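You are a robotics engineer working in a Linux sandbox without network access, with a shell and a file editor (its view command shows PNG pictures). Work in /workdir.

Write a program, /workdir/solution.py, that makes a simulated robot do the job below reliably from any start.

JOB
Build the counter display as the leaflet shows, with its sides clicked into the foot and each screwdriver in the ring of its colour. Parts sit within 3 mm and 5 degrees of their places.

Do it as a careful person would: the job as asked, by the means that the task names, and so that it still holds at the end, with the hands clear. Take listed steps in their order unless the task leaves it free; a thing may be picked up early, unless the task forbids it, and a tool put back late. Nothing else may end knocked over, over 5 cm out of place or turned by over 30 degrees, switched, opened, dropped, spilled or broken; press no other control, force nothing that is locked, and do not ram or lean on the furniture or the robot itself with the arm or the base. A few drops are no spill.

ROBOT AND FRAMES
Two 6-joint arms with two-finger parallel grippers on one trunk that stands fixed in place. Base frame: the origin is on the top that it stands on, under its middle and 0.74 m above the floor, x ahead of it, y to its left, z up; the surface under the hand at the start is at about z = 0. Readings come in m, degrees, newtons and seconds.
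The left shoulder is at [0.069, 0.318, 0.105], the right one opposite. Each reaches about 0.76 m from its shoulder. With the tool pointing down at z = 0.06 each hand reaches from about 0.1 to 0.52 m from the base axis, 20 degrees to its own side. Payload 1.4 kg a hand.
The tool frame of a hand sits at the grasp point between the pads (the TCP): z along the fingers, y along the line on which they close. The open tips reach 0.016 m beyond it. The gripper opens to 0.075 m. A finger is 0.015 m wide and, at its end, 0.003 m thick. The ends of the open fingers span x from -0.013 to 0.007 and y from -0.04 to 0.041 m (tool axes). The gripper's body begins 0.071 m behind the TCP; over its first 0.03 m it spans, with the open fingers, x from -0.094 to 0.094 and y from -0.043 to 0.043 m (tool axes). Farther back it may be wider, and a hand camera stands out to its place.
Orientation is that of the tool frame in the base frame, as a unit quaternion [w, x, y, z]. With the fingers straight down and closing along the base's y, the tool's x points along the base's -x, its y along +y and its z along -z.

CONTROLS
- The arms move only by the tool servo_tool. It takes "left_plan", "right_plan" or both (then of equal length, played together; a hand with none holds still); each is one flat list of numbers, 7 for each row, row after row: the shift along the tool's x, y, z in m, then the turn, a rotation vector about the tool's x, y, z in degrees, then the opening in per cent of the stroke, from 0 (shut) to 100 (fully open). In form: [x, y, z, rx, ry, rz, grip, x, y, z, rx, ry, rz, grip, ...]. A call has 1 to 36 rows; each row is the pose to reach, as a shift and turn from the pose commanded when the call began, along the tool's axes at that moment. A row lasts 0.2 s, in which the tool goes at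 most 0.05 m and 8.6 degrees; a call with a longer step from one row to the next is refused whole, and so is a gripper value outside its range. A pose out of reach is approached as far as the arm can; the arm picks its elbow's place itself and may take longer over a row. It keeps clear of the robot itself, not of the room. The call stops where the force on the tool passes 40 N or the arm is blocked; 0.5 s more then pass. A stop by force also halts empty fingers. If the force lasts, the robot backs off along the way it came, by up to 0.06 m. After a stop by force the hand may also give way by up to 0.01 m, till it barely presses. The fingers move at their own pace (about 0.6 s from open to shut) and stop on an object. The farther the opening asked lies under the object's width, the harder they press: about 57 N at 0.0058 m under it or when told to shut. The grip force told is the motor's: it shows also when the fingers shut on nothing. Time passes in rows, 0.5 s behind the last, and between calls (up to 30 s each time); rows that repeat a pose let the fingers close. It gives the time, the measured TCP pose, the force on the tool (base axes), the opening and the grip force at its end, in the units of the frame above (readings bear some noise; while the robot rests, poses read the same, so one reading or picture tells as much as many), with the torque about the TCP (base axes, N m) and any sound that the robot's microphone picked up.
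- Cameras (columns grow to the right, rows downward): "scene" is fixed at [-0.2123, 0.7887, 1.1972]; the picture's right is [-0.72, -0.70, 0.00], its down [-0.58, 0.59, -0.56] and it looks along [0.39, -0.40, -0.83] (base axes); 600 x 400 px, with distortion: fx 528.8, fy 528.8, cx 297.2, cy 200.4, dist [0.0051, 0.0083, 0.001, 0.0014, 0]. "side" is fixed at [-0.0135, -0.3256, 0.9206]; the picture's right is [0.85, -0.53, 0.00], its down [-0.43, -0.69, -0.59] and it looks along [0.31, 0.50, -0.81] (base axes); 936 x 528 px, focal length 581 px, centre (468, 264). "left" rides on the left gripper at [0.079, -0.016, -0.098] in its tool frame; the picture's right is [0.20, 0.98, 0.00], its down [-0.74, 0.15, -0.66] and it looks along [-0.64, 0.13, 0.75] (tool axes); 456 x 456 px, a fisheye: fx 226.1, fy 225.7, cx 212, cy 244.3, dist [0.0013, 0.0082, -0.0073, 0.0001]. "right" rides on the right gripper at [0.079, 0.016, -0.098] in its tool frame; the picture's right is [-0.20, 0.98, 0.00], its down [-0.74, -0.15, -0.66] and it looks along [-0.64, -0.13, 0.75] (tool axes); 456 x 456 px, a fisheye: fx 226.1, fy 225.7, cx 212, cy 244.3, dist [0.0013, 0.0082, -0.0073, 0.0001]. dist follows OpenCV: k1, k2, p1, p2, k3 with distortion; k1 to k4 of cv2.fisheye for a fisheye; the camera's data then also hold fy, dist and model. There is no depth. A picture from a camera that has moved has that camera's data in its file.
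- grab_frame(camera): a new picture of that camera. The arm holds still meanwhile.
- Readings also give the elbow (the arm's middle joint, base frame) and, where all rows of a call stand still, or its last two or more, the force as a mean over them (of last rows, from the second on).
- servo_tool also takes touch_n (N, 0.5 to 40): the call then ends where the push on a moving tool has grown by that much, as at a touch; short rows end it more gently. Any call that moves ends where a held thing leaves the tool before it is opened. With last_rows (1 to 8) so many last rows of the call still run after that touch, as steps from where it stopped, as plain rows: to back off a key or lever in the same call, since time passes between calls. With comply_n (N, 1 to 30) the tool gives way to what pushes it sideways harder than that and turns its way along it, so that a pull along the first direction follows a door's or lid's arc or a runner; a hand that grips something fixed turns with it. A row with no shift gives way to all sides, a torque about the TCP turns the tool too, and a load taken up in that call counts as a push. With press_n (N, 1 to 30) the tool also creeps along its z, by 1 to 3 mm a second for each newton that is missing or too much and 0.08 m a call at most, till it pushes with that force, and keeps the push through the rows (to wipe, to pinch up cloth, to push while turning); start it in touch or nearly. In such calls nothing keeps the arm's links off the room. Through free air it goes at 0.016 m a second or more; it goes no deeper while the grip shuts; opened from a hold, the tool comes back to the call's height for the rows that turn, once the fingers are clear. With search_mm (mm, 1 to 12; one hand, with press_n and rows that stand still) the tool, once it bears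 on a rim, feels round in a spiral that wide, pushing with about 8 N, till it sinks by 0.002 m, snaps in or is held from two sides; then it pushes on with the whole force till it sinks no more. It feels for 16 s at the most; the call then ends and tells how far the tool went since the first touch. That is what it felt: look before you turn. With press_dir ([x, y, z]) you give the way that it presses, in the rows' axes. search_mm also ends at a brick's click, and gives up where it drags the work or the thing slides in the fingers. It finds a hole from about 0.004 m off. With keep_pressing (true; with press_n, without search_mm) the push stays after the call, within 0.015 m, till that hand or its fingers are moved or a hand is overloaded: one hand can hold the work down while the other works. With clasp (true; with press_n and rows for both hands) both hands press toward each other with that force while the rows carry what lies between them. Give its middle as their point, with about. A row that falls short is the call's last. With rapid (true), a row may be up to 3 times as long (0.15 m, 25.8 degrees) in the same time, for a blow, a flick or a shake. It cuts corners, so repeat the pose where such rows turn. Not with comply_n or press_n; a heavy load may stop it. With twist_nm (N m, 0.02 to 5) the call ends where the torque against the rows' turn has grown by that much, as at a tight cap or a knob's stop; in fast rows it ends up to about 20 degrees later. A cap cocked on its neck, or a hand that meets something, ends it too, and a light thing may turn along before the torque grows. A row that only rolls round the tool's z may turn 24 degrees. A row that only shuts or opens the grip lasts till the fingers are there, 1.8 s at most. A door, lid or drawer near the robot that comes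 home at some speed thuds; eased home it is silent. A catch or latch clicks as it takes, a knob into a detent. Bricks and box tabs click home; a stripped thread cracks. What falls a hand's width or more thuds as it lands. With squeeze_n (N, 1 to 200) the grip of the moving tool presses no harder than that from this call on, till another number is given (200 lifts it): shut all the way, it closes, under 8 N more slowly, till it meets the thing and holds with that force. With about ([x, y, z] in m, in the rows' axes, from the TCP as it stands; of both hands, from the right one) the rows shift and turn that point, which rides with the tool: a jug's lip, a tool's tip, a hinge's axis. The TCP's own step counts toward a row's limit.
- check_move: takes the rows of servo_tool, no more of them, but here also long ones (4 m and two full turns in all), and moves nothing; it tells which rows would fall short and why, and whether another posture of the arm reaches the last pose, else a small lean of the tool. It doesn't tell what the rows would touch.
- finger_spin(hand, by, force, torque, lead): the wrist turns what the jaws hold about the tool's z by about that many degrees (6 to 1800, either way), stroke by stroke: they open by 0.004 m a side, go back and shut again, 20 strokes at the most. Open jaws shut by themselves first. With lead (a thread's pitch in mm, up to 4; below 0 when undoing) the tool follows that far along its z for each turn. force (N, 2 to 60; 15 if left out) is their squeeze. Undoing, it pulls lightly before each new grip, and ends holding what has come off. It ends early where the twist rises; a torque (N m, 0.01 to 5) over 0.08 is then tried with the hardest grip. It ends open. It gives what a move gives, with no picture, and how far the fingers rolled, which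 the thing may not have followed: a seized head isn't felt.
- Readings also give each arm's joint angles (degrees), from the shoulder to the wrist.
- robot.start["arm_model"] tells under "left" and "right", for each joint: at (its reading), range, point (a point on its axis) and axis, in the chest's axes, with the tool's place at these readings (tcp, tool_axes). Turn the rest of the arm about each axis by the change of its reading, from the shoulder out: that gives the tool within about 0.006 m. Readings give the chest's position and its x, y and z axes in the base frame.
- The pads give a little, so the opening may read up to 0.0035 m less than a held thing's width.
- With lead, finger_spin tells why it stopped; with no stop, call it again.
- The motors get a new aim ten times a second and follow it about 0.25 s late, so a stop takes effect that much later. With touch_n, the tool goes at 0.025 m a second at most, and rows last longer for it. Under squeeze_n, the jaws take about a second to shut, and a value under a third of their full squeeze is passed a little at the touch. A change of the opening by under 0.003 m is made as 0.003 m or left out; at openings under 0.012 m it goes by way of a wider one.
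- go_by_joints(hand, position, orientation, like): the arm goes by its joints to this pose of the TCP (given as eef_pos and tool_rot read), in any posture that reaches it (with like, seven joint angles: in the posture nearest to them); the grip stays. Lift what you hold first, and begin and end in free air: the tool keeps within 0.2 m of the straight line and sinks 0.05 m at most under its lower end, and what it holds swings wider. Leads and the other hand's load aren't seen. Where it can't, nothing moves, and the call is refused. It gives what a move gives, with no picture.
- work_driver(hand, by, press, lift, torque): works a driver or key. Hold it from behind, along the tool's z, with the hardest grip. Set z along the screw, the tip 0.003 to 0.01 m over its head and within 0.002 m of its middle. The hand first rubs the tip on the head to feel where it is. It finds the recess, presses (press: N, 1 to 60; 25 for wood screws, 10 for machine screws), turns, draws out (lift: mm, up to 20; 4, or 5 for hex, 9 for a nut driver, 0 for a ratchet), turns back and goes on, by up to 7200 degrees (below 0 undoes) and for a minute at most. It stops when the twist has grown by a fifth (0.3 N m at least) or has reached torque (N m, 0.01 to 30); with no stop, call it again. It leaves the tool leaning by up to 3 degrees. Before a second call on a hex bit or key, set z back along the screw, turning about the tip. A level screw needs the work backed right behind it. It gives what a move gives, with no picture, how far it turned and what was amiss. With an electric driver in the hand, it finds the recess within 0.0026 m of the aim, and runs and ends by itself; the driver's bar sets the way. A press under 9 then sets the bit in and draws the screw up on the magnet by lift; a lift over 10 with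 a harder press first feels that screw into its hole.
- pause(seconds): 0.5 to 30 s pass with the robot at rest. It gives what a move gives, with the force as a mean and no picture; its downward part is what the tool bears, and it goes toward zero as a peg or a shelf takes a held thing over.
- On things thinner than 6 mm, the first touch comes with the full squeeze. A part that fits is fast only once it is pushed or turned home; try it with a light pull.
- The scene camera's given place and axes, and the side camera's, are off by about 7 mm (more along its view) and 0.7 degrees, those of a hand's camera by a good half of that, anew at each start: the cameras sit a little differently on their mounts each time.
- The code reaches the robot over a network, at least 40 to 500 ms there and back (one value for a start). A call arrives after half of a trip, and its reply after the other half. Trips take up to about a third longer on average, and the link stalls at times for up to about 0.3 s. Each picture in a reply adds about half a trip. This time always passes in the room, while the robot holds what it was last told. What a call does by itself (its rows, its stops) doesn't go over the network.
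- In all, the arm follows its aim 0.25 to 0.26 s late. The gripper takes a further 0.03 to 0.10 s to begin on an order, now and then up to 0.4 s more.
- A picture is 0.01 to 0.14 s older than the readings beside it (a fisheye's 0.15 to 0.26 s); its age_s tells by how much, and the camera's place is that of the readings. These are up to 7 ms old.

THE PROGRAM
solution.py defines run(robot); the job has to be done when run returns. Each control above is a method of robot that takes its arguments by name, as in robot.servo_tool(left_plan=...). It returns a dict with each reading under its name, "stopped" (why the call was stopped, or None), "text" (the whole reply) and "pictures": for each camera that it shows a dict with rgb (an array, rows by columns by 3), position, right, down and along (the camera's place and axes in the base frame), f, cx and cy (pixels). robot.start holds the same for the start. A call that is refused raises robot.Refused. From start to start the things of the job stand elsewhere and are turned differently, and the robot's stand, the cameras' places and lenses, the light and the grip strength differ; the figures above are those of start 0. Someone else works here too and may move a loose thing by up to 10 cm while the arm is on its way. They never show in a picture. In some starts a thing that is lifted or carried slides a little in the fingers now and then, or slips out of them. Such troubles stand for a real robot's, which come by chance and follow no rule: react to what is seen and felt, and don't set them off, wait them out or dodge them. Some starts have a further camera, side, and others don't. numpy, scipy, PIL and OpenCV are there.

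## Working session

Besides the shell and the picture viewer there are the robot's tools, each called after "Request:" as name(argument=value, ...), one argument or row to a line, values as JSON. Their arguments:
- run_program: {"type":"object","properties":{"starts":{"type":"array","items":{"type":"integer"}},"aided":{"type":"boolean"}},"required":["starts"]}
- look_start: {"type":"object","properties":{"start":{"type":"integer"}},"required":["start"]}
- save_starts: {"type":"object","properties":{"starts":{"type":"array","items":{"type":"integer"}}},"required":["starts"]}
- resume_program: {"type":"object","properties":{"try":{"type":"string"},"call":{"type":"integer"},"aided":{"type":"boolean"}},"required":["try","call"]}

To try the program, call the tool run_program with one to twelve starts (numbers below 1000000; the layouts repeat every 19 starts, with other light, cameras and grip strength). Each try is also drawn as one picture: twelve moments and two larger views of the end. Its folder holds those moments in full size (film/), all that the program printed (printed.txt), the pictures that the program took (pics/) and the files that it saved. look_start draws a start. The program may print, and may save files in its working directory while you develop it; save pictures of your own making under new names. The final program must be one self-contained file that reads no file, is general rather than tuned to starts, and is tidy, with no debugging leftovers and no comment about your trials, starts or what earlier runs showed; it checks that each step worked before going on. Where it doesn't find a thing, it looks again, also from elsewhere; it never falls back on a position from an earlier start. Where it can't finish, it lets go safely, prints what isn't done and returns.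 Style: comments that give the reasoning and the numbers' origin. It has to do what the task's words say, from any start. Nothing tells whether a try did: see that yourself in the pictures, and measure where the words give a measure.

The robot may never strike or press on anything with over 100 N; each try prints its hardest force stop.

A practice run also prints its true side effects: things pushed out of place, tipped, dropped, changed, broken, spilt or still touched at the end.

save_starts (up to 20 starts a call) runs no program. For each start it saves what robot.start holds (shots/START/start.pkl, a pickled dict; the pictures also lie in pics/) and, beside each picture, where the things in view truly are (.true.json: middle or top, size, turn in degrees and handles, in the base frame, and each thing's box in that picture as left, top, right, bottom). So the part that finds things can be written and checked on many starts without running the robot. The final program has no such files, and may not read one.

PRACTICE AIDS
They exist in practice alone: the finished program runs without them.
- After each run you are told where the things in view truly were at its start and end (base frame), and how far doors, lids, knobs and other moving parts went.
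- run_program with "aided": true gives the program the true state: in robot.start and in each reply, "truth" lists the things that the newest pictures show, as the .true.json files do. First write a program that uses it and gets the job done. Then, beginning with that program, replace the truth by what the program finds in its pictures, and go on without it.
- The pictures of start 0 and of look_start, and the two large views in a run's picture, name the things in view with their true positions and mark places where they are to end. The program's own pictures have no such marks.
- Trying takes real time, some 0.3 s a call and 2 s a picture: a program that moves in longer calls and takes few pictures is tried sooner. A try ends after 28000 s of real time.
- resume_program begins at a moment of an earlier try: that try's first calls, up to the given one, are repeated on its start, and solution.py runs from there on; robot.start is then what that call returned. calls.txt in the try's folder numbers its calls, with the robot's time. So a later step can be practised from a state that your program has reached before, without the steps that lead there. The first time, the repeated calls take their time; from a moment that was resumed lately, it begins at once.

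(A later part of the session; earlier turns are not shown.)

```bash
cd /workdir; sed -n 275,370p src/c_vision.py; cat src/d_planner.py
```

```text
        self.world.cover[own] *= keep
        self.world.cover[:, own] *= keep
        self.loosen(SLOP * np.sqrt(1 - keep ** 2))

    def truth(self, read_joints):
        """The arm's true base and joint angles for read ones."""
        zero, sag, step = (self.errors + self.world.trial[self.span][6:]).reshape(3, 6)
        return self.base @ from_step(step), read_joints + np.degrees(zero + sag * weight_torques(read_joints))

    def links(self, read_joints):
        *links, tool = link_poses(*self.truth(read_joints))
        return [*links, tool @ super().place()]

    def place(self):
        return self.links(self.read_joints)[-1]

    def solve(self, tool):
        """The joint readings at which the tool truly has this pose, and their room to the limits."""
        true, room = solve_joints(self.truth(self.read_joints)[0], tool @ inverse(self.pose))
        read = true
        for _ in range(2):
            read = read + true - self.truth(read)[1]
        return read, np.minimum(room, joint_room(read))

    def slope(self):
        base, joints = self.truth(self.read_joints)
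        axes, out = joint_axes(base, joints), np.zeros((6, len(self.world.trial)))
        out[:, self.span] = np.c_[adjoint(self.place()), axes, axes * weight_torques(self.read_joints), adjoint(base)]
        return out

    def commit(self):
        super().commit()
        self.errors = self.errors + self.world.trial[self.span][6:]

    def boxes(self, joints=None):
        links = self.links(self.read_joints if joints is None else joints)
        return gather([(pose, boxes, 0) for pose, boxes in zip(links, arm_boxes(self.width))])


def camera_pose(data):
    out = shift(*data["position"])
    out[:3, :3] = Rotation.from_matrix(np.c_[data["right"], data["down"], data["along"]]).as_matrix()
    return out


def gather(items):
    """Poses and half sizes of all boxes, from (pose, boxes, shrink) triples."""
    return (np.concatenate([pose @ shift(*boxes[:, 0].T) for pose, boxes, _ in items]),
            np.concatenate([np.maximum(boxes[:, 1] - shrink, 1e-5) for _, boxes, shrink in items]))


def join(*boxes):
    return tuple(np.concatenate(part) for part in zip(*boxes))


class Sight:
    """The edges of one thing that a picture should show, and how the picture bears them out."""

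    def __init__(self, picture, thing, shape, eye, boxes):
        self.picture, self.thing = picture, thing
        relative = inverse(eye) @ thing.place()
        edges = shape.edges
        toward = unit(inverse(relative)[:3, 3] - edges[:, :3])
        first, second = (edges[:, 6:9] * toward).sum(1), (edges[:, 9:12] * toward).sum(1)
        kinds, rim = edges[:, 13].copy(), edges[:, 13] == RIM
        outline = rim & (first * second < 0)
        crease = rim & (np.minimum(first, second) > 0.15) & ((edges[:, 6:9] * edges[:, 9:12]).sum(1) < 0.3)
        kinds[outline] = OUTLINE
        keep = (kinds == OUTLINE) | crease | (~rim & (first > 0.2))
        # Round a hole the colour lies outside, so `away` always leads off the colour.
        away = edges[:, 9:12] + edges[:, 6:9] * rim[:, None] * np.where(outline, 1, -1)[:, None]
        local = carry(relative, edges[:, :3])
        pixels = picture.pixels(local)
        tangent = (picture.pixels(local + 1e-4 * edges[:, 3:6] @ relative[:3, :3].T) - pixels) / 1e-4
        length = np.linalg.norm(tangent, axis=1)
        facing = keep.sum()
        keep &= picture.within(pixels, 5) & (local[:, 2] > 0.01) & (length > 1e-3)
        if boxes is not None and keep.any():
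            keep[keep] = ~hidden(eye[:3, 3], carry(eye, local[keep]), boxes)
        normals = unit(tangent[:, ::-1] * [1, -1])
        side = picture.pixels(local + 1e-4 * away @ relative[:3, :3].T) - pixels
        self.normals = (normals * np.sign((normals * side).sum(1))[:, None])[keep]
        self.points, self.colours, self.kinds = edges[keep, :3], edges[keep, 12], kinds[keep]
        # Samples closer than about 4 pixels share their grain, so together they count as one.
        self.worth = np.minimum(length[keep] * 3.5 * MM / 4, 1)
        self.share, self.support = keep.sum() / max(facing, 1), 0.0

    def project(self, eye):
        """Pixels, and their shift along the normals for a step of the thing in base axes."""
        points = carry(self.thing.place(), self.points)
        local = carry(inverse(eye), points)
        pixels = self.picture.pixels(local)
        moved = self.picture.pixels(local + 1e-5 * eye[:3, None, :3])
        gradient = ((moved - pixels) * self.normals).sum(-1).T / 1e-5
        return pixels, np.c_[gradient, np.cross(points, gradient)]

# ---------------------------------------------------------------------------------------------
# Keeping clear of the room
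# ---------------------------------------------------------------------------------------------

FAR = 0.03            # clearances beyond this don't matter
TRAVEL_GAP = 0.02     # the arm trails its aim and cuts corners by a centimetre or so
JOINT_REACH = np.array([0.35, 0.4, 0.35, 0.25, 0.17, 0.1]) * np.pi / 180   # m that the hand sweeps per degree
# Turret, upper arm and forearm as boxes (middle, half size). The robot keeps the hand's flanks farther
# from them than their size needs; check_move refuses about where these two spheres would touch.
OWN_LINKS = np.array([[(5, 0, -35), (45, 42, 70)], [(0, 0, 130), (35, 40, 150)], [(90, 0, 50), (110, 30, 40)]]) * MM
FLANKS = np.array([(-20, -87, -60, 18), (-20, 87, -60, 18)]) * MM


def fixtures(world):
    """Boxes round the trunk, and over the neighbouring work, which is not looked at: its parts are
    under 65 mm high and its leaflets stand in line with ours."""
    room = Shape()
    room.box((-400, -55, 0), (50, 55, 900))
    room.box((700, -1500, 0), (900, 1500, 900))
    for y in (-300, 300):
        room.box((24, y - 100, 0), (96, y + 100, 8))
        room.box((25, y - 35, 0), (95, y + 35, 140))
    for near, far, height in ((world.breadth[0] / MM - 45, -1500, 65), (world.breadth[1] / MM + 130, 1500, 40)):
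        room.box((130, near, 0), (700, far, height))
        room.box((540, near, 0), (700, far, 280))
    return gather([(np.eye(4), room.boxes, 0)])


class Space:
    """The free room for one arm with the given opening. `load` is a thing and its pose in the hand.
    The other arm counts as it stands or at `other_joints`, and `berth` wider."""

    def __init__(self, world, arm, width, load=None, ignore=(), others=True, other_joints=None, berth=0.0):
        self.world, self.arm = world, arm
        self.spheres = arm_spheres(width)
        camera = arm.camera.pose @ shift(z=-0.012)
        self.spheres[-1] = np.vstack([self.spheres[-1], [*camera[:3, 3], 0.022]])
        if load:
            skin = carry(load[1], load[0].shape.skin())   # it may have turned in the pads by 3 degrees
            self.spheres[-1] = np.vstack([self.spheres[-1], np.c_[skin, 0.05 * np.linalg.norm(skin, axis=1)]])
        boxes = [fixtures(world), *(gather([(t.place(), t.shape.boxes, 0)]) for t in world.known()
                                    if not t.rides(arm) and t not in ignore)]
        for other in world.arms.values():
            if other is not arm and others:
                joints = other.read_joints if other_joints is None else other_joints
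                lens = other.links(joints)[-1] @ other.camera.pose @ shift(z=-0.012)
                poses, half = join(other.boxes(joints), (lens[None], np.full((1, 3), 0.025)))
                boxes.append((poses, half + berth))
        self.poses, self.half = join(*boxes)
        self.local = inverse(self.poses)
        self.bounds = (np.abs(self.poses[:, :3, :3]) @ self.half[..., None])[..., 0] + FAR

    def clearance(self, joints, low=False):
        """The least distance to anything for each posture of a stack. A low hand may skim the table."""
        links = self.arm.links(joints)
        points = np.concatenate([carry(pose, spheres[:, :3]) for pose, spheres in zip(links[1:], self.spheres)], 1)
        radii = np.concatenate(self.spheres)[:, 3]
        out = np.minimum((points[..., 2] - radii).min(1) * (20 if low else 1), FAR)
        hand = np.vstack([self.spheres[-1], FLANKS])
        for link, (middle, half) in zip(links, OWN_LINKS):
            own = box_distance(carry(inverse(link) @ links[-1], hand[:, :3]) - middle, half) - hand[:, 3]
            out = np.minimum(out, own.min(1))
        return np.minimum(out, self.distance(points, radii))

    def distance(self, points, radii):
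        """The least distance to the room's boxes for each set of spheres in a stack."""
        out = np.full(len(points), FAR)
        least, most = (points - radii[:, None]).min(1), (points + radii[:, None]).max(1)
        middles = self.poses[:, None, :3, 3]
        near = ((least < middles + self.bounds[:, None]) & (most > middles - self.bounds[:, None])).all(-1)
        for k in np.flatnonzero(near.any(1)):
            distance = box_distance(carry(self.local[k], points[near[k]]), self.half[k]) - radii
            out[near[k]] = np.minimum(out[near[k]], distance.min(1))
        return out

    def rate(self, *stages, need=0.003):
        """How safely the hand can take true poses: up to 1, and under 0 where it can't. Each stage
        is a stack, and the worst stage counts."""
        out = np.ones(len(stages[0]))
        for tools in stages:
            for part in np.array_split(np.flatnonzero(out > 0), len(out) // 400 + 1):
                if len(part):
                    joints, room = self.arm.solve(tools[part])
                    out[part] = np.minimum(out[part], (room - 2) / 10)
                    joints, part = joints[out[part] > 0], part[out[part] > 0]
                if len(part):
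                    out[part] = np.minimum(out[part], (self.clearance(joints, low=True) - need) / 0.008)
        return out

    def route(self, start, goal):
        """Postures from start to goal with free straight joint moves between them. Two trees of
        such moves grow from the ends till they meet; then the way is pulled taut."""
        ends, rng = np.array([start, goal]), self.world.rng
        gaps, room, gain = self.clearance(ends), min(joint_room(ends).min() - 1, 3), 0.12

        def length(steps):
            return np.linalg.norm(steps * JOINT_REACH, axis=-1)

        def advance(a, b):
            """The postures from a toward b, as far as they are free, and whether that is all the way.
            Near its ends, a way only has to gain room step by step."""
            line = np.linspace(a, b, int(length(b - a) / 0.012) + 2)[1:]
            wanted = np.minimum((gaps - 0.002 + gain * length(line[:, None] - ends)).min(1), TRAVEL_GAP)
            free = np.logical_and.accumulate((self.clearance(line) > wanted) & (joint_room(line) > room))
            return line[free], free[-1]

        def grow(tree, target):
            """Each tree holds its postures, and for each the way to it from the root."""
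            nodes, ways = tree
            near = length(np.array(nodes) - target).argmin()
            line, reached = advance(nodes[near], target)
            for node in line[::-1][::5][::-1]:
                nodes.append(node)
                ways.append([*ways[near], node])
            return reached

        trees = [([end], [[end]]) for end in ends]
        for k in range(4000):
            gain = 0.12 if k < 1000 else 0.04
            own, other = trees[k % 2], trees[1 - k % 2]
            if k:
                about = own[0][rng.integers(len(own[0]))] if rng.uniform() < 0.5 else start + rng.uniform() * (goal - start)
                grow(own, about + rng.normal(size=6) * rng.choice([0.3, 1, 1.6]) * [20, 20, 20, 25, 25, 35])
            if grow(other, own[0][-1]):
                way = trees[0][1][-1] + trees[1][1][-1][-2::-1]
                break
        else:
            raise Trouble(f"no free way for the {self.arm.name} arm")
        for _ in range(100 * (len(way) > 2)):
            i, j = np.sort(rng.choice(len(way) - 1, 2, replace=False)) if len(way) > 2 else (0, 0)
            a, b = (way[n] + rng.choice([out, rng.uniform()]) * (way[n + 1] - way[n]) for n, out in ((i, 0), (j, 1)))
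            shorter = [*way[:i + 1], a, b, *way[j + 1:]]
            shorter = [shorter[0], *(q for p, q in zip(shorter, shorter[1:]) if length(q - p) > 1e-9)]
            # Each corner costs a stop, which is worth about 50 mm of way.
            if (length(np.diff(shorter, axis=0)) + 0.05).sum() < (length(np.diff(way, axis=0)) + 0.05).sum() and advance(a, b)[1]:
                way = shorter
        return way
```

```bash
cd /workdir; cat src/e_robot.py
```

```text
# ---------------------------------------------------------------------------------------------
# Moving and looking
# ---------------------------------------------------------------------------------------------

STROKE = 0.075
# Degrees that each joint gives per N m, measured by pressing: its motor's spring and its flex.
GIVE = np.array([0.72, 0.77, 0.87, 6.0, 6.3, 6.3])
PARK = {"left": np.array([70.0, -35, 105, 55, 0, 0]), "right": np.array([-45.0, -35, 105, 55, 0, 0])}
TABLE = (np.array([0.0, -0.65]), np.array([0.62, 0.9]))   # the part of the table that the arms reach
SURE = 1.35   # a mark from World.find that only the thing itself gets
# Postures that keep the hand over 0.24 m high. The second set is for what the first did not show.
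SWEEPS = [{"left": [(10, -25, 95, 75, 0, 0), (-25, -15, 85, 80, -20, -45), (-60, -30, 100, 80, 15, 10),
                    (25, -5, 75, 80, 25, 50), (50, -40, 103, 82, -5, -10), (80, -30, 100, 80, -20, 20)],
           "right": [(5, -35, 100, 82, 0, 0), (35, -15, 85, 80, 20, 45), (65, -5, 75, 80, -20, -20)]},
          {"left": [(100, -10, 80, 80, 0, 60), (35, 5, 65, 80, 0, -60), (-10, -45, 104, 82, 0, 0),
                    (-45, 5, 65, 80, 0, 60), (-70, -10, 80, 80, 0, -60)],
           "right": [(-20, -10, 80, 80, 0, -50), (25, -40, 103, 82, 0, 0), (50, 10, 60, 80, 0, 60)]}]


class Worker:
    def __init__(self, robot):
        self.robot, self.world = robot, World(robot.start)
        self.things, self.arms = self.world.things, self.world.arms
        self.grips = dict.fromkeys(HANDS, 100.0)
        self.sounds = ""
        for hand in HANDS:
            self.world.fit_fingers(self.world.picture(hand, robot.start["pictures"][hand]))

    def play(self, arm, reads, grip=None, slack=None, **options):
        """Sends poses, given as they would be read in free air. arm.aim is that pose for the
        present command. A move with `slack` is a free one: it teaches how far the arm comes to rest
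        off its command, and counts as held up where that changes by more than the way explains."""
        far, turned = gap(np.array([arm.aim, *reads[:-1]]), np.array(reads))
        way = np.maximum(far, 0.003 * turned).sum()
        if grip is not None:
            self.grips[arm.name] = float(np.clip(100 * grip / STROKE, 0, 100))
        for k in range(0, len(reads), 26):   # so few rows never turn by half a turn
            steps = to_step(inverse(arm.aim) @ np.array(reads[k:k + 26]))
            rows = np.c_[steps[:, :3], np.degrees(steps[:, 3:]), np.full(len(steps), self.grips[arm.name])]
            try:
                reply = self.robot.servo_tool(**{arm.name + "_plan": rows.ravel().tolist()}, **options)
            except self.robot.Refused as refusal:
                raise Trouble(f"a move was refused: {refusal}") from None
            self.sounds += str(reply.get("heard", ""))
            for each in self.arms.values():
                each.note(reply)
            if reply["stopped"]:
                arm.aim = arm.read
                raise Trouble(f"the {arm.name} arm was stopped: {reply['stopped']}")
            arm.aim = reads[k + len(steps) - 1]
        if slack:
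            if gap(arm.aim, arm.read)[0] > slack + min(0.15 * way, 0.02):
                raise Trouble(f"the {arm.name} arm was held up")
            # Each rest scatters by about 0.8 mm, so a short move is believed only by half.
            arm.aim = between(arm.aim, arm.read, min(1.0, 0.5 + way / 0.04))

    def line(self, arm, joints, pace=0.012):
        """Readings on the straight way to a posture. The last is repeated, as the arm follows late."""
        goal = link_poses(arm.base, joints)[-1]
        far, turned = gap(arm.aim, goal)
        count = int(max(far, turned * 0.003) / pace) + 1
        return [*between(arm.aim, goal, np.arange(1, count + 1) / count), goal, goal]

    def posture(self, arm, tool):
        joints, room = arm.solve(tool)
        if room < -1 or not np.allclose(arm.links(joints)[-1], tool, atol=0.003):
            raise Trouble(f"out of the {arm.name} arm's reach")
        return joints

    def move(self, arm, tool, tolerance=0.003, pace=0.012):
        """Goes straight to a true pose, then works off what friction left over."""
        for _ in range(4):
            self.play(arm, self.line(arm, self.posture(arm, tool), pace), slack=max(2 * tolerance, 0.007))
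            far, turned = gap(arm.place(), tool)
            if max(far, turned * 0.002) < tolerance:
                break

    def exert(self, arm, tool, wrench, pace):
        """Holds a true pose and exerts a force and a torque (about the base's origin). The joints
        are springs, so each is aimed beyond its place by its own share of the load; a plain aim
        along the force would tip the wrist."""
        joints = self.posture(arm, tool)
        self.play(arm, self.line(arm, joints + GIVE * (wrench @ joint_axes(*arm.truth(joints))), pace))

    def bear(self, arm, tool, force=0.0, pace=0.004):
        """Holds a true pose and bears down with a force."""
        down = np.array([0, 0, -force])
        self.exert(arm, tool, np.r_[down, np.cross(tool[:3, 3], down)], pace)

    def held(self, arm):
        return next((thing for thing in self.world.known() if thing.parent is arm), None)

    def space(self, arm, **options):
        thing = self.held(arm)
        return Space(self.world, arm, arm.width, thing and (thing, thing.pose), **options)

    def travel(self, arm, joints):
        """Goes to a posture by a free way."""
        way, reads = self.space(arm).route(arm.read_joints, joints), []
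        for a, b in zip(way, way[1:]):
            poses = link_poses(arm.base, np.linspace(a, b, 20))[-1]
            far, turned = gap(poses[:-1], poses[1:])
            count = int(19 * max(far.max() / 0.036, turned.max() / 6.5) * np.pi / 2) + 1
            shares = (1 - np.cos(np.pi * np.arange(1, count + 1) / count)) / 2   # eases in and out
            reads += list(link_poses(arm.base, a + np.outer(shares, b - a))[-1])
        self.play(arm, reads + reads[-1:] * 2, slack=0.01)

    def grip(self, arm, width):
        self.play(arm, [arm.aim] * 2, width)

    def snap(self, name):
        return self.world.picture(name, self.robot.grab_frame(camera=name)["pictures"][name])

    def look(self, name, picture=None):
        """Fits a new picture. Gives the sights by thing; those that it doesn't bear out change nothing."""
        world, picture = self.world, picture or self.snap(name)
        things, doubted, aimed = world.known(), {}, False
        for thing in things:
            if thing.parent in self.arms.values():
                thing.loosen(spread(0.3, 0.3), inverse(thing.pose))
        while True:
            standing = [s.thing for s in world.sights(picture, things) if not s.thing.rides(picture.camera.parent)]
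            if standing and (aimed or world.blur(picture, standing) > 4):
                world.aim(picture, standing)
            sights, cover = world.fit(picture, lambda: world.sights(picture, things), (10, 7, 5, 3, 2, 2))
            weak = [sight for sight in sights if sight.support < 0.45]
            if not weak:
                world.commit(cover)
                break
            world.trial = np.zeros(len(world.trial))
            if not aimed and len(weak) > 0.5 * len(sights):
                aimed = True
                continue
            doubted.update({sight.thing: sight for sight in weak})
            things = [thing for thing in things if thing not in doubted]
        return picture, {**doubted, **{sight.thing: sight for sight in sights}}

    def rise(self, arm):
        """Straight up from the start, till the hand is above everything. That high, the wrist only
        reaches with the fingers tilted outward."""
        tool, yaw = arm.place(), turn(2, arm.read_joints[0])
        goal = shift(*tool[:2, 3], 0.29) @ yaw @ turn(1, -36) @ inverse(shift(*tool[:3, 3]) @ yaw) @ tool
        self.move(arm, goal, 0.02, pace=0.02)

    def discover(self, picture, sights, marks):
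        """Looks in a picture for all that is not yet surely found. The parts lie round the foot."""
        foot = self.things["foot"]
        for thing in marks:
            if thing in sights and sights[thing].support < 0.3 and sights[thing].worth.sum() > 20:
                marks[thing] = 0
            if marks[thing] > SURE or (thing.name in DRIVERS and not picture.fisheye):
                continue
            if thing.name == "rest":
                self.world.fill_rest()
            if thing is foot:
                marks[thing] = self.world.find(picture, thing, *TABLE, marks[thing])
            elif foot.pose is not None:
                middle = foot.place()[:2, 3]
                marks[thing] = self.world.find(picture, thing, np.maximum(TABLE[0], middle - 0.5),
                                               np.minimum(TABLE[1], middle + 0.5), marks[thing])

    def survey(self):
        """Finds all parts. The sweeps, with the wrists turned this way and that, also show the arms' errors."""
        marks = {thing: 0 for thing in self.things.values() if thing.name not in IN_REST}
        for hand, arm in self.arms.items():
            if arm.place()[2, 3] < 0.2:
                self.rise(arm)
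            self.travel(arm, PARK[hand])
        for name in self.world.cameras:
            if name not in HANDS:
                self.discover(*self.look(name), marks)
        for sweeps in SWEEPS:
            for hand, arm in self.arms.items():
                for joints in sweeps[hand]:
                    self.travel(arm, np.array(joints, float))
                    picture = self.snap(hand)
                    self.world.fit_fingers(picture)
                    self.discover(*self.look(hand, picture), marks)
                self.travel(arm, PARK[hand])
            if min(marks.values()) > 0:
                break
        missing = [thing.name for thing in marks if thing.pose is None and thing.name != "leaflet"]
        if missing:
            raise Trouble("not found: " + ", ".join(missing))
        across = [thing.place()[1, 3] for thing in self.world.known() if thing.name not in RINGS]
        self.world.breadth = (min(across), max(across))
```

```bash
cd /workdir; cat src/f_grasps.py
```

```text
# ---------------------------------------------------------------------------------------------
# Ways to hold each part, and the choice among them
# ---------------------------------------------------------------------------------------------

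TIP_REACH, TIP_FRONT = 0.016, 0.007   # the fingers' ends in the tool's z and x
LENS = (0.079, 0, -0.098)             # the hand's camera in the tool's axes
GOOD = 0.35   # a rating (see Space.rate) that leaves room for the errors of a real grip
BUILD_X, BUILD_HEADING = 0.33, -4   # the foot's x and heading at which the arms reach all of the display best


class Holds:
    """Tool poses in a thing's axes, each with a cost. `width` is the thing's between the pads,
    `opening` the fingers' on the way in, `lift` how far up it is free, `back` how far the hand
    draws back till the fingers are clear of it."""

    def __init__(self, poses, costs, width, opening, lift, back):
        self.poses, self.costs = poses, costs
        self.width, self.opening, self.lift, self.back = width, opening, lift, back


def tilted(degrees):
    """Fingers down, then tilted toward +x; the camera is on the side of -x."""
    return turn(1, -degrees) @ DOWN


def tip_depth(tilt):
    """How far the fingers' ends lie under the TCP."""
    return TIP_REACH * np.cos(np.radians(tilt)) + TIP_FRONT * np.abs(np.sin(np.radians(tilt)))


def foot_holds():
    """By the 15 mm wall between a slot and the end. 11 mm deep, the finger in the slot is 6 mm thick."""
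    end, way, tilt = grid([-1, 1], [0, 180], [-30, -15, 0, 15, 30])
    poses = shift(0, end * 0.1225, 0.015 + tip_depth(tilt)) @ turn(2, way) @ tilted(tilt)
    return Holds(poses, np.abs(tilt) / 100, 0.015, 0.021, 0.0, 0.03)


def side_holds():
    """By the upper step, right over the tab, so that the push for the click goes straight."""
    x, z, tilt = grid([-0.005, 0.003, 0.012, 0.02], [0.08, 0.088, 0.096], np.arange(10, 56, 5))
    costs = np.abs(tilt - 30) / 60 + np.abs(x) * 10 + (z > 0.09) * 0.15
    return Holds(shift(x, 0, z) @ tilted(tilt), costs, 0.009, 0.032, 0.03, 0.04)


def rail_holds(lower):
    """Across its width, with the tips just over the table. The lower rail ends 10 mm before the upper
    one, where a finger is 12 to 18 mm thick: it is taken less deep, with the fingers' thick backs raised."""
    y, way, tilt = grid(np.arange(-0.075, 0.076, 0.015), [-90, 90], [-5, 5, 15, 25] if lower else np.arange(-30, 41, 10))
    # Gripped a little toward the camera's far end, both slots are in the picture.
    costs = np.abs(y + 0.015 * np.sign(way)) * 8 + np.abs(tilt) / (40 if lower else 100)
    poses = shift(0, y, (0.006 if lower else 0.003) + tip_depth(tilt)) @ turn(2, way) @ tilted(tilt)
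    return Holds(poses, costs, 0.04, 0.058, 0.025, 0.025)


def sign_holds():
    """By its upper edge or its ends. Off the middle, its weight twists it in the pads."""
    y, z, way, tilt = grid(np.arange(-0.11, 0.111, 0.02), [0.058, 0.078, 0.098], [-90, 90], np.arange(-30, 101, 10))
    # The fingers reach at most 45 mm in over an edge, and don't lie along one.
    along = np.sign(way) * np.sin(np.radians(tilt))
    depth = np.minimum((0.11 - z) / np.maximum(np.cos(np.radians(tilt)), 1e-3), (0.13 + y * np.sign(along)) / (np.abs(along) + 1e-3))
    keep = (depth < 0.045) & ((z < 0.09) | (np.abs(tilt) < 75))
    return Holds((shift(0, y, z) @ turn(2, way) @ tilted(tilt))[keep], np.abs(y[keep]) * 3, 0.005, 0.032, 0.042, 0.06)


def driver_holds(shape):
    """By the handle's thick part, across the corners that stand out as it lies. Beside something
    tall the hand also leans sideways. The steepest tilts are for the very end of an arm's reach."""
    along, way, tilt, lean = grid([0.031] if shape.butt < 0.08 else [0.055, 0.071], [0, 180],
                                  [-46, -33, -20, -10, 0, 10, 20, 27, 33, 46], [0, -13, 13, -26, 26])
    height = 0.002 + tip_depth(tilt) * np.cos(np.radians(lean)) + 0.024 * np.abs(np.sin(np.radians(lean)))
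    lying = (shift(-along, 0, 0.0125) @ turn(0, lean) @ turn(1, -tilt)
             @ up((height - 0.0125) / np.cos(np.radians(tilt))) @ turn(2, way) @ DOWN)
    poses = inverse(shape.stances[0][0]) @ lying
    # The fingers should point toward the tip, so that the hand slopes down when the driver is
    # upright, and the handle should not hide the shaft from the hand's camera.
    eyes = carry(poses, LENS)
    covered = np.clip(0.0125 * eyes[:, 2] / (eyes[:, 0] - 0.0125) / shape.shaft, 0, 1)
    costs = (np.abs(tilt - 23) / 100 + np.abs(along - 0.55 * shape.butt) * 5 + np.abs(lean) / 25 + 0.5 * covered ** 2
             + (np.abs(tilt) > 40) + (np.abs(lean) > 20))
    return Holds(poses, costs, 0.027, 0.044, 0.03, 0.035)


def holds_for(thing):
    if thing.name in DRIVERS:
        return driver_holds(thing.shape)
    if thing.name in RINGS:
        return rail_holds(thing.name == "two-hole rail")
    return sign_holds() if thing.name == "sign" else side_holds()


def up(height):
    return shift(z=height)


def worth(*ratings):
    """Ratings of the stages of one plan as one number: mostly the worst counts."""
    least = np.minimum.reduce(np.broadcast_arrays(*ratings))
    return np.where(least > 0, least + sum(ratings) / (2 * len(ratings)), -np.inf)


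def footprint(thing, levels):
    """Points round a thing that lies on each of these level poses, just clear of what it lies on."""
    outline = np.unique(carry(thing.shape.stances[0][0], thing.shape.skin(0.02))[:, :2].round(4), axis=0)
    return carry(levels, np.c_[outline, np.full(len(outline), 0.013)])


def floor_room(world, points, ignore):
    """The room round each set of points in a stack, the arms left aside."""
    return Space(world, world.arms["left"], 0, ignore=ignore, others=False).distance(points, np.zeros(points.shape[1]))


def free_spots(world, thing):
    """Level poses on the table where the thing could lie, the nearest first."""
    rng, count = world.rng, 1500
    level = thing.place() @ inverse(thing.shape.stances[0][0])
    here = [*level[:2, 3], heading(level[:3, 0])]
    low, high = [0.095, world.breadth[0], -np.inf], [0.48, world.breadth[1], np.inf]
    rows = np.vstack([np.clip(here + rng.normal(size=(count, 3)) * [0.05, 0.05, 20], low, high),
                      rng.uniform([*low[:2], here[2] - 180], [*high[:2], here[2] + 180], (count, 3))])
    rows = rows[np.argsort(np.linalg.norm((rows - here) * [1, 1, 0.002], axis=1))]
    levels = shift(rows[:, 0], rows[:, 1]) @ turn(2, rows[:, 2])
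    return levels[floor_room(world, footprint(thing, levels), [thing]) > 0.012]


def turning_way(world):
    """A way for the foot to slide till it faces the robot: to a pivot, round it, and on to where the
    arms can build. Gives its poses, and for each loose part in that way the poses where it could lie."""
    foot, rng, count = world.things["foot"], world.rng, 3000
    loose = [thing for thing in world.known() if thing.name in (*RINGS, *DRIVERS)]
    here = np.tile([*foot.place()[:2, 3], heading(foot.place()[:3, 0])], (count, 1))
    pivot = here + rng.normal(size=(count, 3)) * [0.04, 0.04, 0]
    end = np.minimum(pivot, 0.38) * [0, 1, 0] + [BUILD_X, 0, BUILD_HEADING] + rng.normal(size=(count, 3)) * [0.012, 0.02, 2]
    corners = [here, pivot, np.c_[pivot[:, :2], end[:, 2]], end]
    rows = np.concatenate([np.linspace(a, b, steps + 1, axis=1)[:, 1:] for a, b, steps in
                           zip(corners, corners[1:], (3, int(abs(here[0, 2]) / 10) + 1, 3))], 1)
    ways = shift(rows[..., 0], rows[..., 1]) @ turn(2, rows[..., 2])
    points = footprint(foot, ways).reshape(count, -1, 3)
    room = floor_room(world, points, [foot, *loose])
    gaps = np.array([thing.distance(points).min(1) for thing in loose])
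    blocking = gaps < 0.004
    length = sum(np.linalg.norm((b - a)[:, :2], axis=1) for a, b in zip(corners, corners[1:]))
    # A part that has to be laid aside counts as much as 25 mm of room.
    scores = (np.minimum(room, np.where(blocking, FAR, gaps).min(0)) + room - 0.025 * blocking.sum(0)
              - 0.05 * length - 0.2 * np.abs(end[:, 0] - BUILD_X) - (room < 0.004))
    spots = {thing: free_spots(world, thing) for thing in loose}
    for _ in range(40):
        best, asides = scores.argmax(), {}
        if room[best] < 0.004:
            break
        way = np.concatenate([[foot.place()], ways[best]])
        for thing, blocks in zip(loose, blocking):
            if blocks[best]:
                swept = carry(way[0] @ inverse(way), footprint(thing, spots[thing]).reshape(-1, 3))
                clear = foot.distance(swept).min(0).reshape(len(spots[thing]), -1).min(1, initial=FAR) > 0.015
                asides[thing] = spots[thing][clear][:30] @ thing.shape.stances[0][0]
                scores[blocks] -= 0.003 * (not clear.any())
        if all(map(len, asides.values())):
            return way, asides
        scores[best] = -1
    raise Trouble("there is no room to turn the foot")


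class Planner:
    """Rates the ways to bring one thing to one of its goals (true poses), coming down from `rise`
    over it. Where no hold serves from end to end, a panel changes hands, and a rail or a driver is
    laid down on the way and taken anew."""

    def __init__(self, world, thing, goals, rise, ignore=()):
        self.world, self.thing, self.holds = world, thing, holds_for(thing)
        self.goals, self.rise, self.ignore = goals, rise, [thing, *ignore]
        self.arms = list(world.arms.values())
        self.fits = self.clear_of_itself()
        # By arm and hold: how it would do at the best of the goals.
        self.wanted = np.array([np.minimum(self.places(arm, self.holds.poses).max(1), self.fits) for arm in self.arms])

    def space(self, arm, width, **options):
        return Space(self.world, arm, width, others=False, **{"ignore": [self.thing], **options})

    def places(self, arm, holds):
        """Ratings by hold and goal."""
        tools = (self.goals @ holds[:, None]).reshape(-1, 4, 4)
        space = self.space(arm, self.holds.width + 0.008, ignore=self.ignore)
        return space.rate(up(self.rise) @ tools, tools, up(self.rise / 2) @ tools,
                          tools @ shift(z=-self.holds.back)).reshape(len(holds), -1)

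    def picks(self, arm, places, holds):
        """Ratings for taking the thing up or laying it down, by hold and place."""
        tools = (places @ holds[:, None]).reshape(-1, 4, 4)
        return self.space(arm, self.holds.opening).rate(
            tools, tools @ shift(z=-self.holds.back), up(self.holds.lift) @ tools, need=0.001).reshape(len(holds), -1)

    def clear_of_itself(self):
        """Ratings of the room between the hand's body and the thing, by hold."""
        spheres = self.space(self.arms[0], self.holds.opening).spheres[-1]
        spheres, boxes = spheres[spheres[:, 2] < -0.07], self.thing.shape.boxes
        points = carry(self.holds.poses, spheres[:, :3])[:, :, None] - boxes[:, 0]
        return np.minimum(((box_distance(points, boxes[:, 1]).min(2) - spheres[:, 3]).min(1) - 0.002) / 0.008, 1)

    def pick(self):
        """The arm and hold to take the thing with. Holds like those tried before come last."""
        holds, costs = self.holds, np.tile(self.holds.costs, (len(self.arms), 1))
        for arm, hold in self.thing.tried:
            far, turned = gap(hold, holds.poses)
            costs[self.arms.index(arm)] += 0.3 * np.exp(-(far / 0.03) ** 2 - (turned / 15) ** 2)
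        picks = np.array([np.minimum(self.picks(arm, self.thing.place(), holds.poses)[:, 0], self.fits) for arm in self.arms])
        scores = worth(picks, self.wanted) - costs
        if self.thing.tried or np.minimum(picks, self.wanted).flat[scores.argmax()] < GOOD:
            onward = self.relayed() if self.thing.name in IN_REST else self.set_aside(picks)
            scores = np.maximum(scores, worth(picks, onward) - costs - 0.6)
        if not np.isfinite(scores.max()):
            raise Trouble(f"no hand can take the {self.thing.name} where it is")
        arm, hold = np.unravel_index(scores.argmax(), scores.shape)
        return self.arms[arm], holds.poses[hold]

    def set_aside(self, picks):
        """Ratings by arm and hold for laying the thing on a better spot."""
        spots, ratings = self.spots()
        onward = np.zeros(picks.shape)
        for k, arm in enumerate(self.arms):
            best = np.argsort(self.holds.costs - worth(picks[k]))[:20]
            onward[k, best] = np.minimum(self.picks(arm, spots, self.holds.poses[best]), ratings).max(1, initial=0)
        return onward

    def spots(self):
        """Free places on the table and on the rest, each rated by how well the thing could go on from there."""
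        world, thing, holds, rng = self.world, self.thing, self.holds, self.world.rng
        on_rest = (world.things["rest"].place() @ shift(rng.uniform(-0.06, 0.06, 60), rng.uniform(-0.03, 0.06, 60), REST_TOP * MM)
                   @ turn(2, rng.choice([0, 180], 60) + rng.uniform(-20, 20, 60)))
        on_table = free_spots(world, thing)
        spots = np.concatenate([on_table[::len(on_table) // 250 + 1],
                                on_rest[floor_room(world, footprint(thing, on_rest), [thing]) > 0.012]]) @ thing.shape.stances[0][0]
        ratings = np.zeros(len(spots))
        for arm, wanted in zip(self.arms, self.wanted):
            best = np.argsort(holds.costs - worth(wanted))[:12]
            picks = np.minimum(self.picks(arm, spots, holds.poses[best]), wanted[best, None])
            ratings = np.maximum(ratings, (picks / (1 + 0.7 * holds.costs[best, None])).max(0))
        order = np.argsort(-ratings)[:100]
        return spots[order], ratings[order]

    def spot(self):
        """Where the hand that holds the thing should lay it down."""
        spots, ratings = self.spots()
        # If the thing has slid deeper between the fingers, it drops the last millimetres.
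        scores = worth(self.picks(self.thing.parent, up(0.005) @ spots, inverse(self.thing.pose)[None])[0],
                       np.maximum(ratings, 0.01))
        if not len(spots) or not np.isfinite(scores.max()):
            raise Trouble(f"no place to lay the {self.thing.name} down")
        return spots[scores.argmax()]

    def relayed(self):
        """Ratings by arm and hold for bringing the thing to a goal through one or two changes of hand."""
        holds = self.holds
        apart = np.minimum(hands_apart(holds.poses, holds.poses), self.fits) * (1 - 0.5 * holds.costs)
        once = np.minimum(apart, self.wanted[::-1, None]).max(2)
        return np.maximum(once, 0.6 * np.minimum(apart, once[::-1, None]).max(2))

    def meeting(self, giver, taker):
        """The posture in which one hand should hold the thing out, and the other's hold."""
        world, holds, k = self.world, self.holds, self.arms.index(taker)
        given = inverse(self.thing.pose)
        onward = np.maximum(self.wanted[k], 0.6 * self.relayed()[k])
        scores = worth(onward, self.fits, hands_apart(given[None], holds.poses)[0]) - holds.costs
        centre = np.array([0.32, 0, 0.28])
        postures = postures_toward(giver, centre, 40000)
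        poses = giver.links(postures)[-1] @ self.thing.pose
        middles = carry(poses, self.thing.shape.boxes[:, 0].mean(0))
        keep = np.flatnonzero((np.abs(middles - centre) < [0.12, 0.18, 0.12]).all(1))[:1500]
        stages = [poses[keep] @ given @ shift(z=-back) for back in (0, holds.back)]
        keep = keep[self.space(giver, holds.opening, load=(self.thing, self.thing.pose)).rate(*stages, need=0.02) > 0.8]
        for hold in holds.poses[np.argsort(-scores)[:min(30, np.isfinite(scores).sum())]]:
            stages = [poses[keep] @ hold @ shift(z=-back) for back in (0, holds.back + 0.02)]
            rated = self.space(taker, holds.opening).rate(*stages, need=0.02)
            for j in np.argsort(-rated)[:min(6, (rated > 0.8).sum())]:
                space = Space(world, taker, holds.opening, other_joints=postures[keep[j]], ignore=[self.thing])
                if space.rate(*(stage[[j]] for stage in stages), need=0.008)[0] > 0.5:
                    return postures[keep[j]], hold
        raise Trouble(f"no way to hand the {self.thing.name} over")


def hands_apart(first, second):
    """Ratings of the room between two hands on one panel, for each pair of holds."""
    x, z, radii = np.array([(-2, 4, 15), (-15, -22, 24), (-30, -48, 36), (-72, -72, 28), (-15, -80, 26),
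                            (-44, -120, 33), (-44, -166, 38), (30, -126, 15), (79, -105, 30)]).T * MM
    centres = np.c_[x, 0 * x, z]
    points = carry(second, centres).astype(np.float32)
    gaps = [(np.linalg.norm(points[:, :, None] - own, axis=-1) - radii - radii[:, None]).min((1, 2))
            for own in carry(first, centres).astype(np.float32)]
    # The wrists can't turn far enough for hands that point right at each other.
    facing = np.degrees(np.arccos(np.clip(first[:, :3, 2] @ second[:, :3, 2].T, -1, 1)))
    return np.minimum(np.minimum((np.array(gaps) - 0.015) / 0.025, (135 - facing) / 25), 1)


def postures_toward(arm, point, count):
    """Random postures, clear of the joints' limits, that reach roughly toward a point."""
    joints = arm.world.rng.uniform([-55, -40, 30, -40, -60, -100], [55, 70, 140, 80, 60, 100], (count, 6))
    joints[:, 0] += heading(point - arm.base[:3, 3])
    return joints[joint_room(joints) > 6]


def plan_view(world, arm, points, facing, others=(None,)):
    """A posture from which the hand's camera shows the points from near by, as nearly against the
    direction `facing` as it can, and clear of these postures of the other arm. Gives a score, too."""
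    spaces = [Space(world, arm, arm.width, other_joints=joints, berth=0.01) for joints in others]
    room = join(*(other.boxes() for other in world.arms.values() if other is not arm), world.boxes())
    joints, views = postures_toward(arm, points.mean(0), 20000), [(0, arm.read_joints)]
    for scatter in (8, 4, 0):
        eyes = arm.links(joints)[-1] @ arm.camera.pose
        local = carry(inverse(eyes), points)
        distance = np.linalg.norm(local, axis=-1)
        square = np.clip(unit(eyes[:, :3, 3] - points.mean(0)) @ facing, 0, 0.9)
        scores = square ** 2 / np.maximum(distance.mean(1), 0.2) * ((local[..., 2] / distance).min(1) > 0.68)
        best = np.argsort(-scores * (joint_room(joints) > 6))[:800]
        for space in spaces:
            best = best[space.clearance(joints[best]) > FAR - MM]
        views += [(scores[k] * (1 - hidden(eyes[k, :3, 3], points, join(room, arm.boxes(joints[k]))).mean()) ** 4, joints[k])
                  for k in best[:120]]
        views.sort(key=lambda view: -view[0])
        joints = np.repeat([view[1] for view in views[:10]], 200, 0)
        joints = joints + scatter * world.rng.normal(size=joints.shape)
    return views[0]
```

```bash
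cd /workdir; cat src/g_handling.py
```

```text
# ---------------------------------------------------------------------------------------------
# Taking and placing parts
# ---------------------------------------------------------------------------------------------

SLIDE = spread((1.5, 0.2, 1.5), (0.4, 1.5, 0.4))   # in the tool's axes: a held thing slides along the pads
EMPTY = 0.002   # shut fingers read less than this; on the thinnest part they read 0.004 m


class Handler(Worker):
    def park(self, arm):
        if np.abs(arm.read_joints - PARK[arm.name]).max() > 5:
            self.travel(arm, PARK[arm.name])

    def other(self, arm):
        return next(each for each in self.arms.values() if each is not arm)

    def go(self, arm, tool):
        self.travel(arm, self.posture(arm, tool))

    def watch(self, arm, *wanted):
        """Looks, and follows what has been moved on the table: the wanted things, or what they stand
        on, and whatever else is not where it was."""
        picture, sights = self.look(arm.name)
        roots = [thing.root() for thing in wanted]
        roots += [thing.root() for thing, sight in sights.items()
                  if sight.share > 0.4 and borne_out(sights.values(), thing.root()) < 0.55]
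        moved = [root for root in dict.fromkeys(roots) if root.shape and root.name != "leaflet"
                 and self.world.find_near(picture, root, sights.values())]
        return self.look(arm.name, picture) if moved else (picture, sights)

    def viewpoints(self, *targets):
        """Brings the empty hands, the best view first, to where they see one of the targets (points
        and the direction that they face). Yields the arm and the target's number each time."""
        views = [(*plan_view(self.world, arm, *target), arm, k)
                 for arm in self.arms.values() if not self.held(arm) for k, target in enumerate(targets)]
        for score, joints, arm, k in sorted(views, key=lambda view: -view[0]):
            if score > 0:
                self.park(self.other(arm))
                self.travel(arm, joints)
                yield arm, k

    def examine(self, arm, thing, sigma, about=np.eye(4), doubt=0.7):
        """Looks at a thing that may be off by `sigma` and gives the sights. Where its support is
        under `doubt`, other poses are tried."""
        picture, sights = self.watch(arm)
        if thing in sights and sights[thing].support < doubt:
            self.world.refit(picture, thing, sigma, about)
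            sights = self.look(arm.name, picture)[1]
        return sights.values()

    def inspect(self, arm, helper=None):
        """Looks at a held thing, which may have slid in the pads, and at what lies round it. The
        hand's own camera sees the pads edge-on, so a helping hand's has the last word. Gives the
        sights of each picture."""
        thing = self.held(arm)
        if arm.width < EMPTY:
            raise Trouble(f"the {thing.name} is not in the hand")
        sights = []
        for each, doubt in ((arm, 0.45), (helper, 0.7))[:2 if helper else 1]:
            thing.loosen(SLIDE, inverse(thing.pose))
            sights.append(self.examine(each, thing, 3 * SLIDE, inverse(thing.pose), doubt))
        return sights

    def search(self, thing):
        """Looks for a missing thing with the fixed cameras and from above, first from the postures
        nearest to where it was."""
        last, mark = thing.lost[:3, 3], 0
        views = [(self.arms[hand], np.array(joints, float)) for sweeps in SWEEPS for hand in HANDS for joints in sweeps[hand]]

        def off_centre(view):
            eye = view[0].links(view[1])[-1] @ view[0].camera.pose
            local = carry(inverse(eye), last)
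            return np.linalg.norm(local) * (2 - unit(local)[2]) ** 3

        for name in self.world.cameras:
            if name not in HANDS and thing.name not in DRIVERS:
                mark = self.world.find(self.look(name)[0], thing, *TABLE, mark)
        for arm, joints in sorted(views, key=off_centre):
            if not self.held(arm) and self.space(arm, others=False).clearance(joints[None])[0] > TRAVEL_GAP:
                self.park(self.other(arm))
                self.travel(arm, joints)
                found = self.world.find(self.watch(arm)[0], thing, *TABLE, mark)
                if found > SURE or found == mark > 0:
                    return
                mark = found
        if thing.lost is not None:
            raise Trouble(f"the {thing.name} is nowhere to be seen")

    def reach(self, arm, thing, hold, holds):
        """Brings the open fingers round a thing, with a look at each stage. Gives up, with False,
        if the thing turns out to lie elsewhere."""
        planned = thing.place()

        def tool(back):
            return thing.place() @ hold @ shift(z=-back)

        self.grip(arm, holds.opening)
        far = holds.back + 0.05
        backs = [far, holds.back] if self.space(arm).rate(tool(far)[None], need=0.01)[0] > 0 else [holds.back] * 2
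        self.go(arm, tool(backs[0]))
        thing.loosen(spread(1, 0.5))
        for back in backs[1:] + [0]:
            if borne_out(self.watch(arm, thing)[1].values(), thing) < 0.3:
                if thing.parent is not self.other(arm):
                    thing.root().lose()
                raise Trouble(f"the {thing.name} is not where it was")
            moved, turned = gap(planned, thing.place())
            if moved > 0.015 or turned > 10:
                return False
            self.move(arm, tool(back), pace=0.008)
        self.look(arm.name)
        self.move(arm, tool(0), 0.0012)
        return True

    def clamp(self, arm, thing, hold):
        """Shuts the fingers. They centre the thing and turn it flat to their pads."""
        slip = to_step(inverse(arm.place()) @ thing.place() @ hold) * [1, 0, 1, 0, 1, 0]
        self.grip(arm, 0)
        if arm.width < EMPTY:
            raise Trouble(f"the fingers missed the {thing.name}")
        thing.reset(arm, from_step(slip) @ inverse(hold), np.zeros(6))
        thing.loosen(spread((0.5, 0.4, 0.5), (0.7, 0.5, 0.7)), inverse(thing.pose))

    def take(self, thing, planner):
        arm, hold = planner.pick()
        self.park(self.other(arm))
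        thing.tried.append((arm, hold))
        if self.reach(arm, thing, hold, planner.holds):
            self.clamp(arm, thing, hold)
            self.move(arm, up(planner.holds.lift) @ arm.place(), 0.006, pace=0.006)
            self.inspect(arm)
        else:
            thing.tried.pop()

    def hand_over(self, thing, planner):
        giver, taker = thing.parent, self.other(thing.parent)
        joints, hold = planner.meeting(giver, taker)
        self.park(taker)
        self.travel(giver, joints)
        self.inspect(giver)
        if self.reach(taker, thing, hold, planner.holds):
            self.clamp(taker, thing, hold)
            self.grip(giver, planner.holds.opening)
            self.move(giver, giver.place() @ shift(z=-planner.holds.back - 0.02), 0.01)
            self.inspect(taker)
            self.park(giver)
        else:
            self.move(taker, taker.place() @ shift(z=-0.03), 0.01)

    def lay_down(self, thing, spot, holds):
        """Puts a held thing on the table or on the rest."""
        arm = thing.parent

        def tool(height):
            return up(height) @ spot @ inverse(thing.pose)

        self.go(arm, tool(holds.lift))
        self.inspect(arm)
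        self.move(arm, tool(0.006), pace=0.006)
        self.bear(arm, tool(-0.001), pace=0.002)
        self.grip(arm, holds.opening)
        stance, sigma = thing.shape.stances[0]
        thing.loosen(spread(1.5, 3))
        thing.settle(up(spot[2, 3] - stance[2, 3]) @ stance, sigma)
        self.move(arm, arm.place() @ shift(z=-holds.back), 0.005, pace=0.008)
        self.watch(arm, thing)

    def obtain(self, thing, goals, rise, ignore=()):
        """Gets a thing into a hand that can bring it to one of its goals, which a function gives, as
        they may move. Tells which."""
        for _ in range(8):
            for root in (self.things["foot"], thing.root()):
                if root.lost is not None:
                    self.search(root)
            planner = Planner(self.world, thing, goals(), rise, ignore)
            if thing.parent not in self.arms.values():
                self.take(thing, planner)
                continue
            ratings = planner.places(thing.parent, inverse(thing.pose)[None])[0]
            if ratings.max() > 0.05:
                return ratings.argmax()
            if thing.name in IN_REST:
                self.hand_over(thing, planner)
            else:
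                self.lay_down(thing, planner.spot(), planner.holds)
        raise Trouble(f"found no hold that brings the {thing.name} to its place")

    def recover(self):
        """After a trouble: notes what has left the hands, and draws them away from what they may touch."""
        for arm in self.arms.values():
            thing = self.held(arm)
            if thing and arm.width < EMPTY:
                thing.lose(fallen=True)
            if not self.held(arm) and self.grips[arm.name] == 0:
                self.grip(arm, arm.width + 0.012)
            rise, back = grid([0, 0.025, 0.05], [0] if self.held(arm) else [0, 0.04])
            ways = up(rise) @ arm.place() @ shift(z=-back)
            joints, room = arm.solve(ways)
            gaps = np.minimum(self.space(arm).clearance(joints), 0.015) - 0.01 * (rise + back)
            best = np.argmax(np.where(room > 0, gaps, -1))
            if best:
                self.move(arm, ways[best], 0.012, pace=0.006)
```

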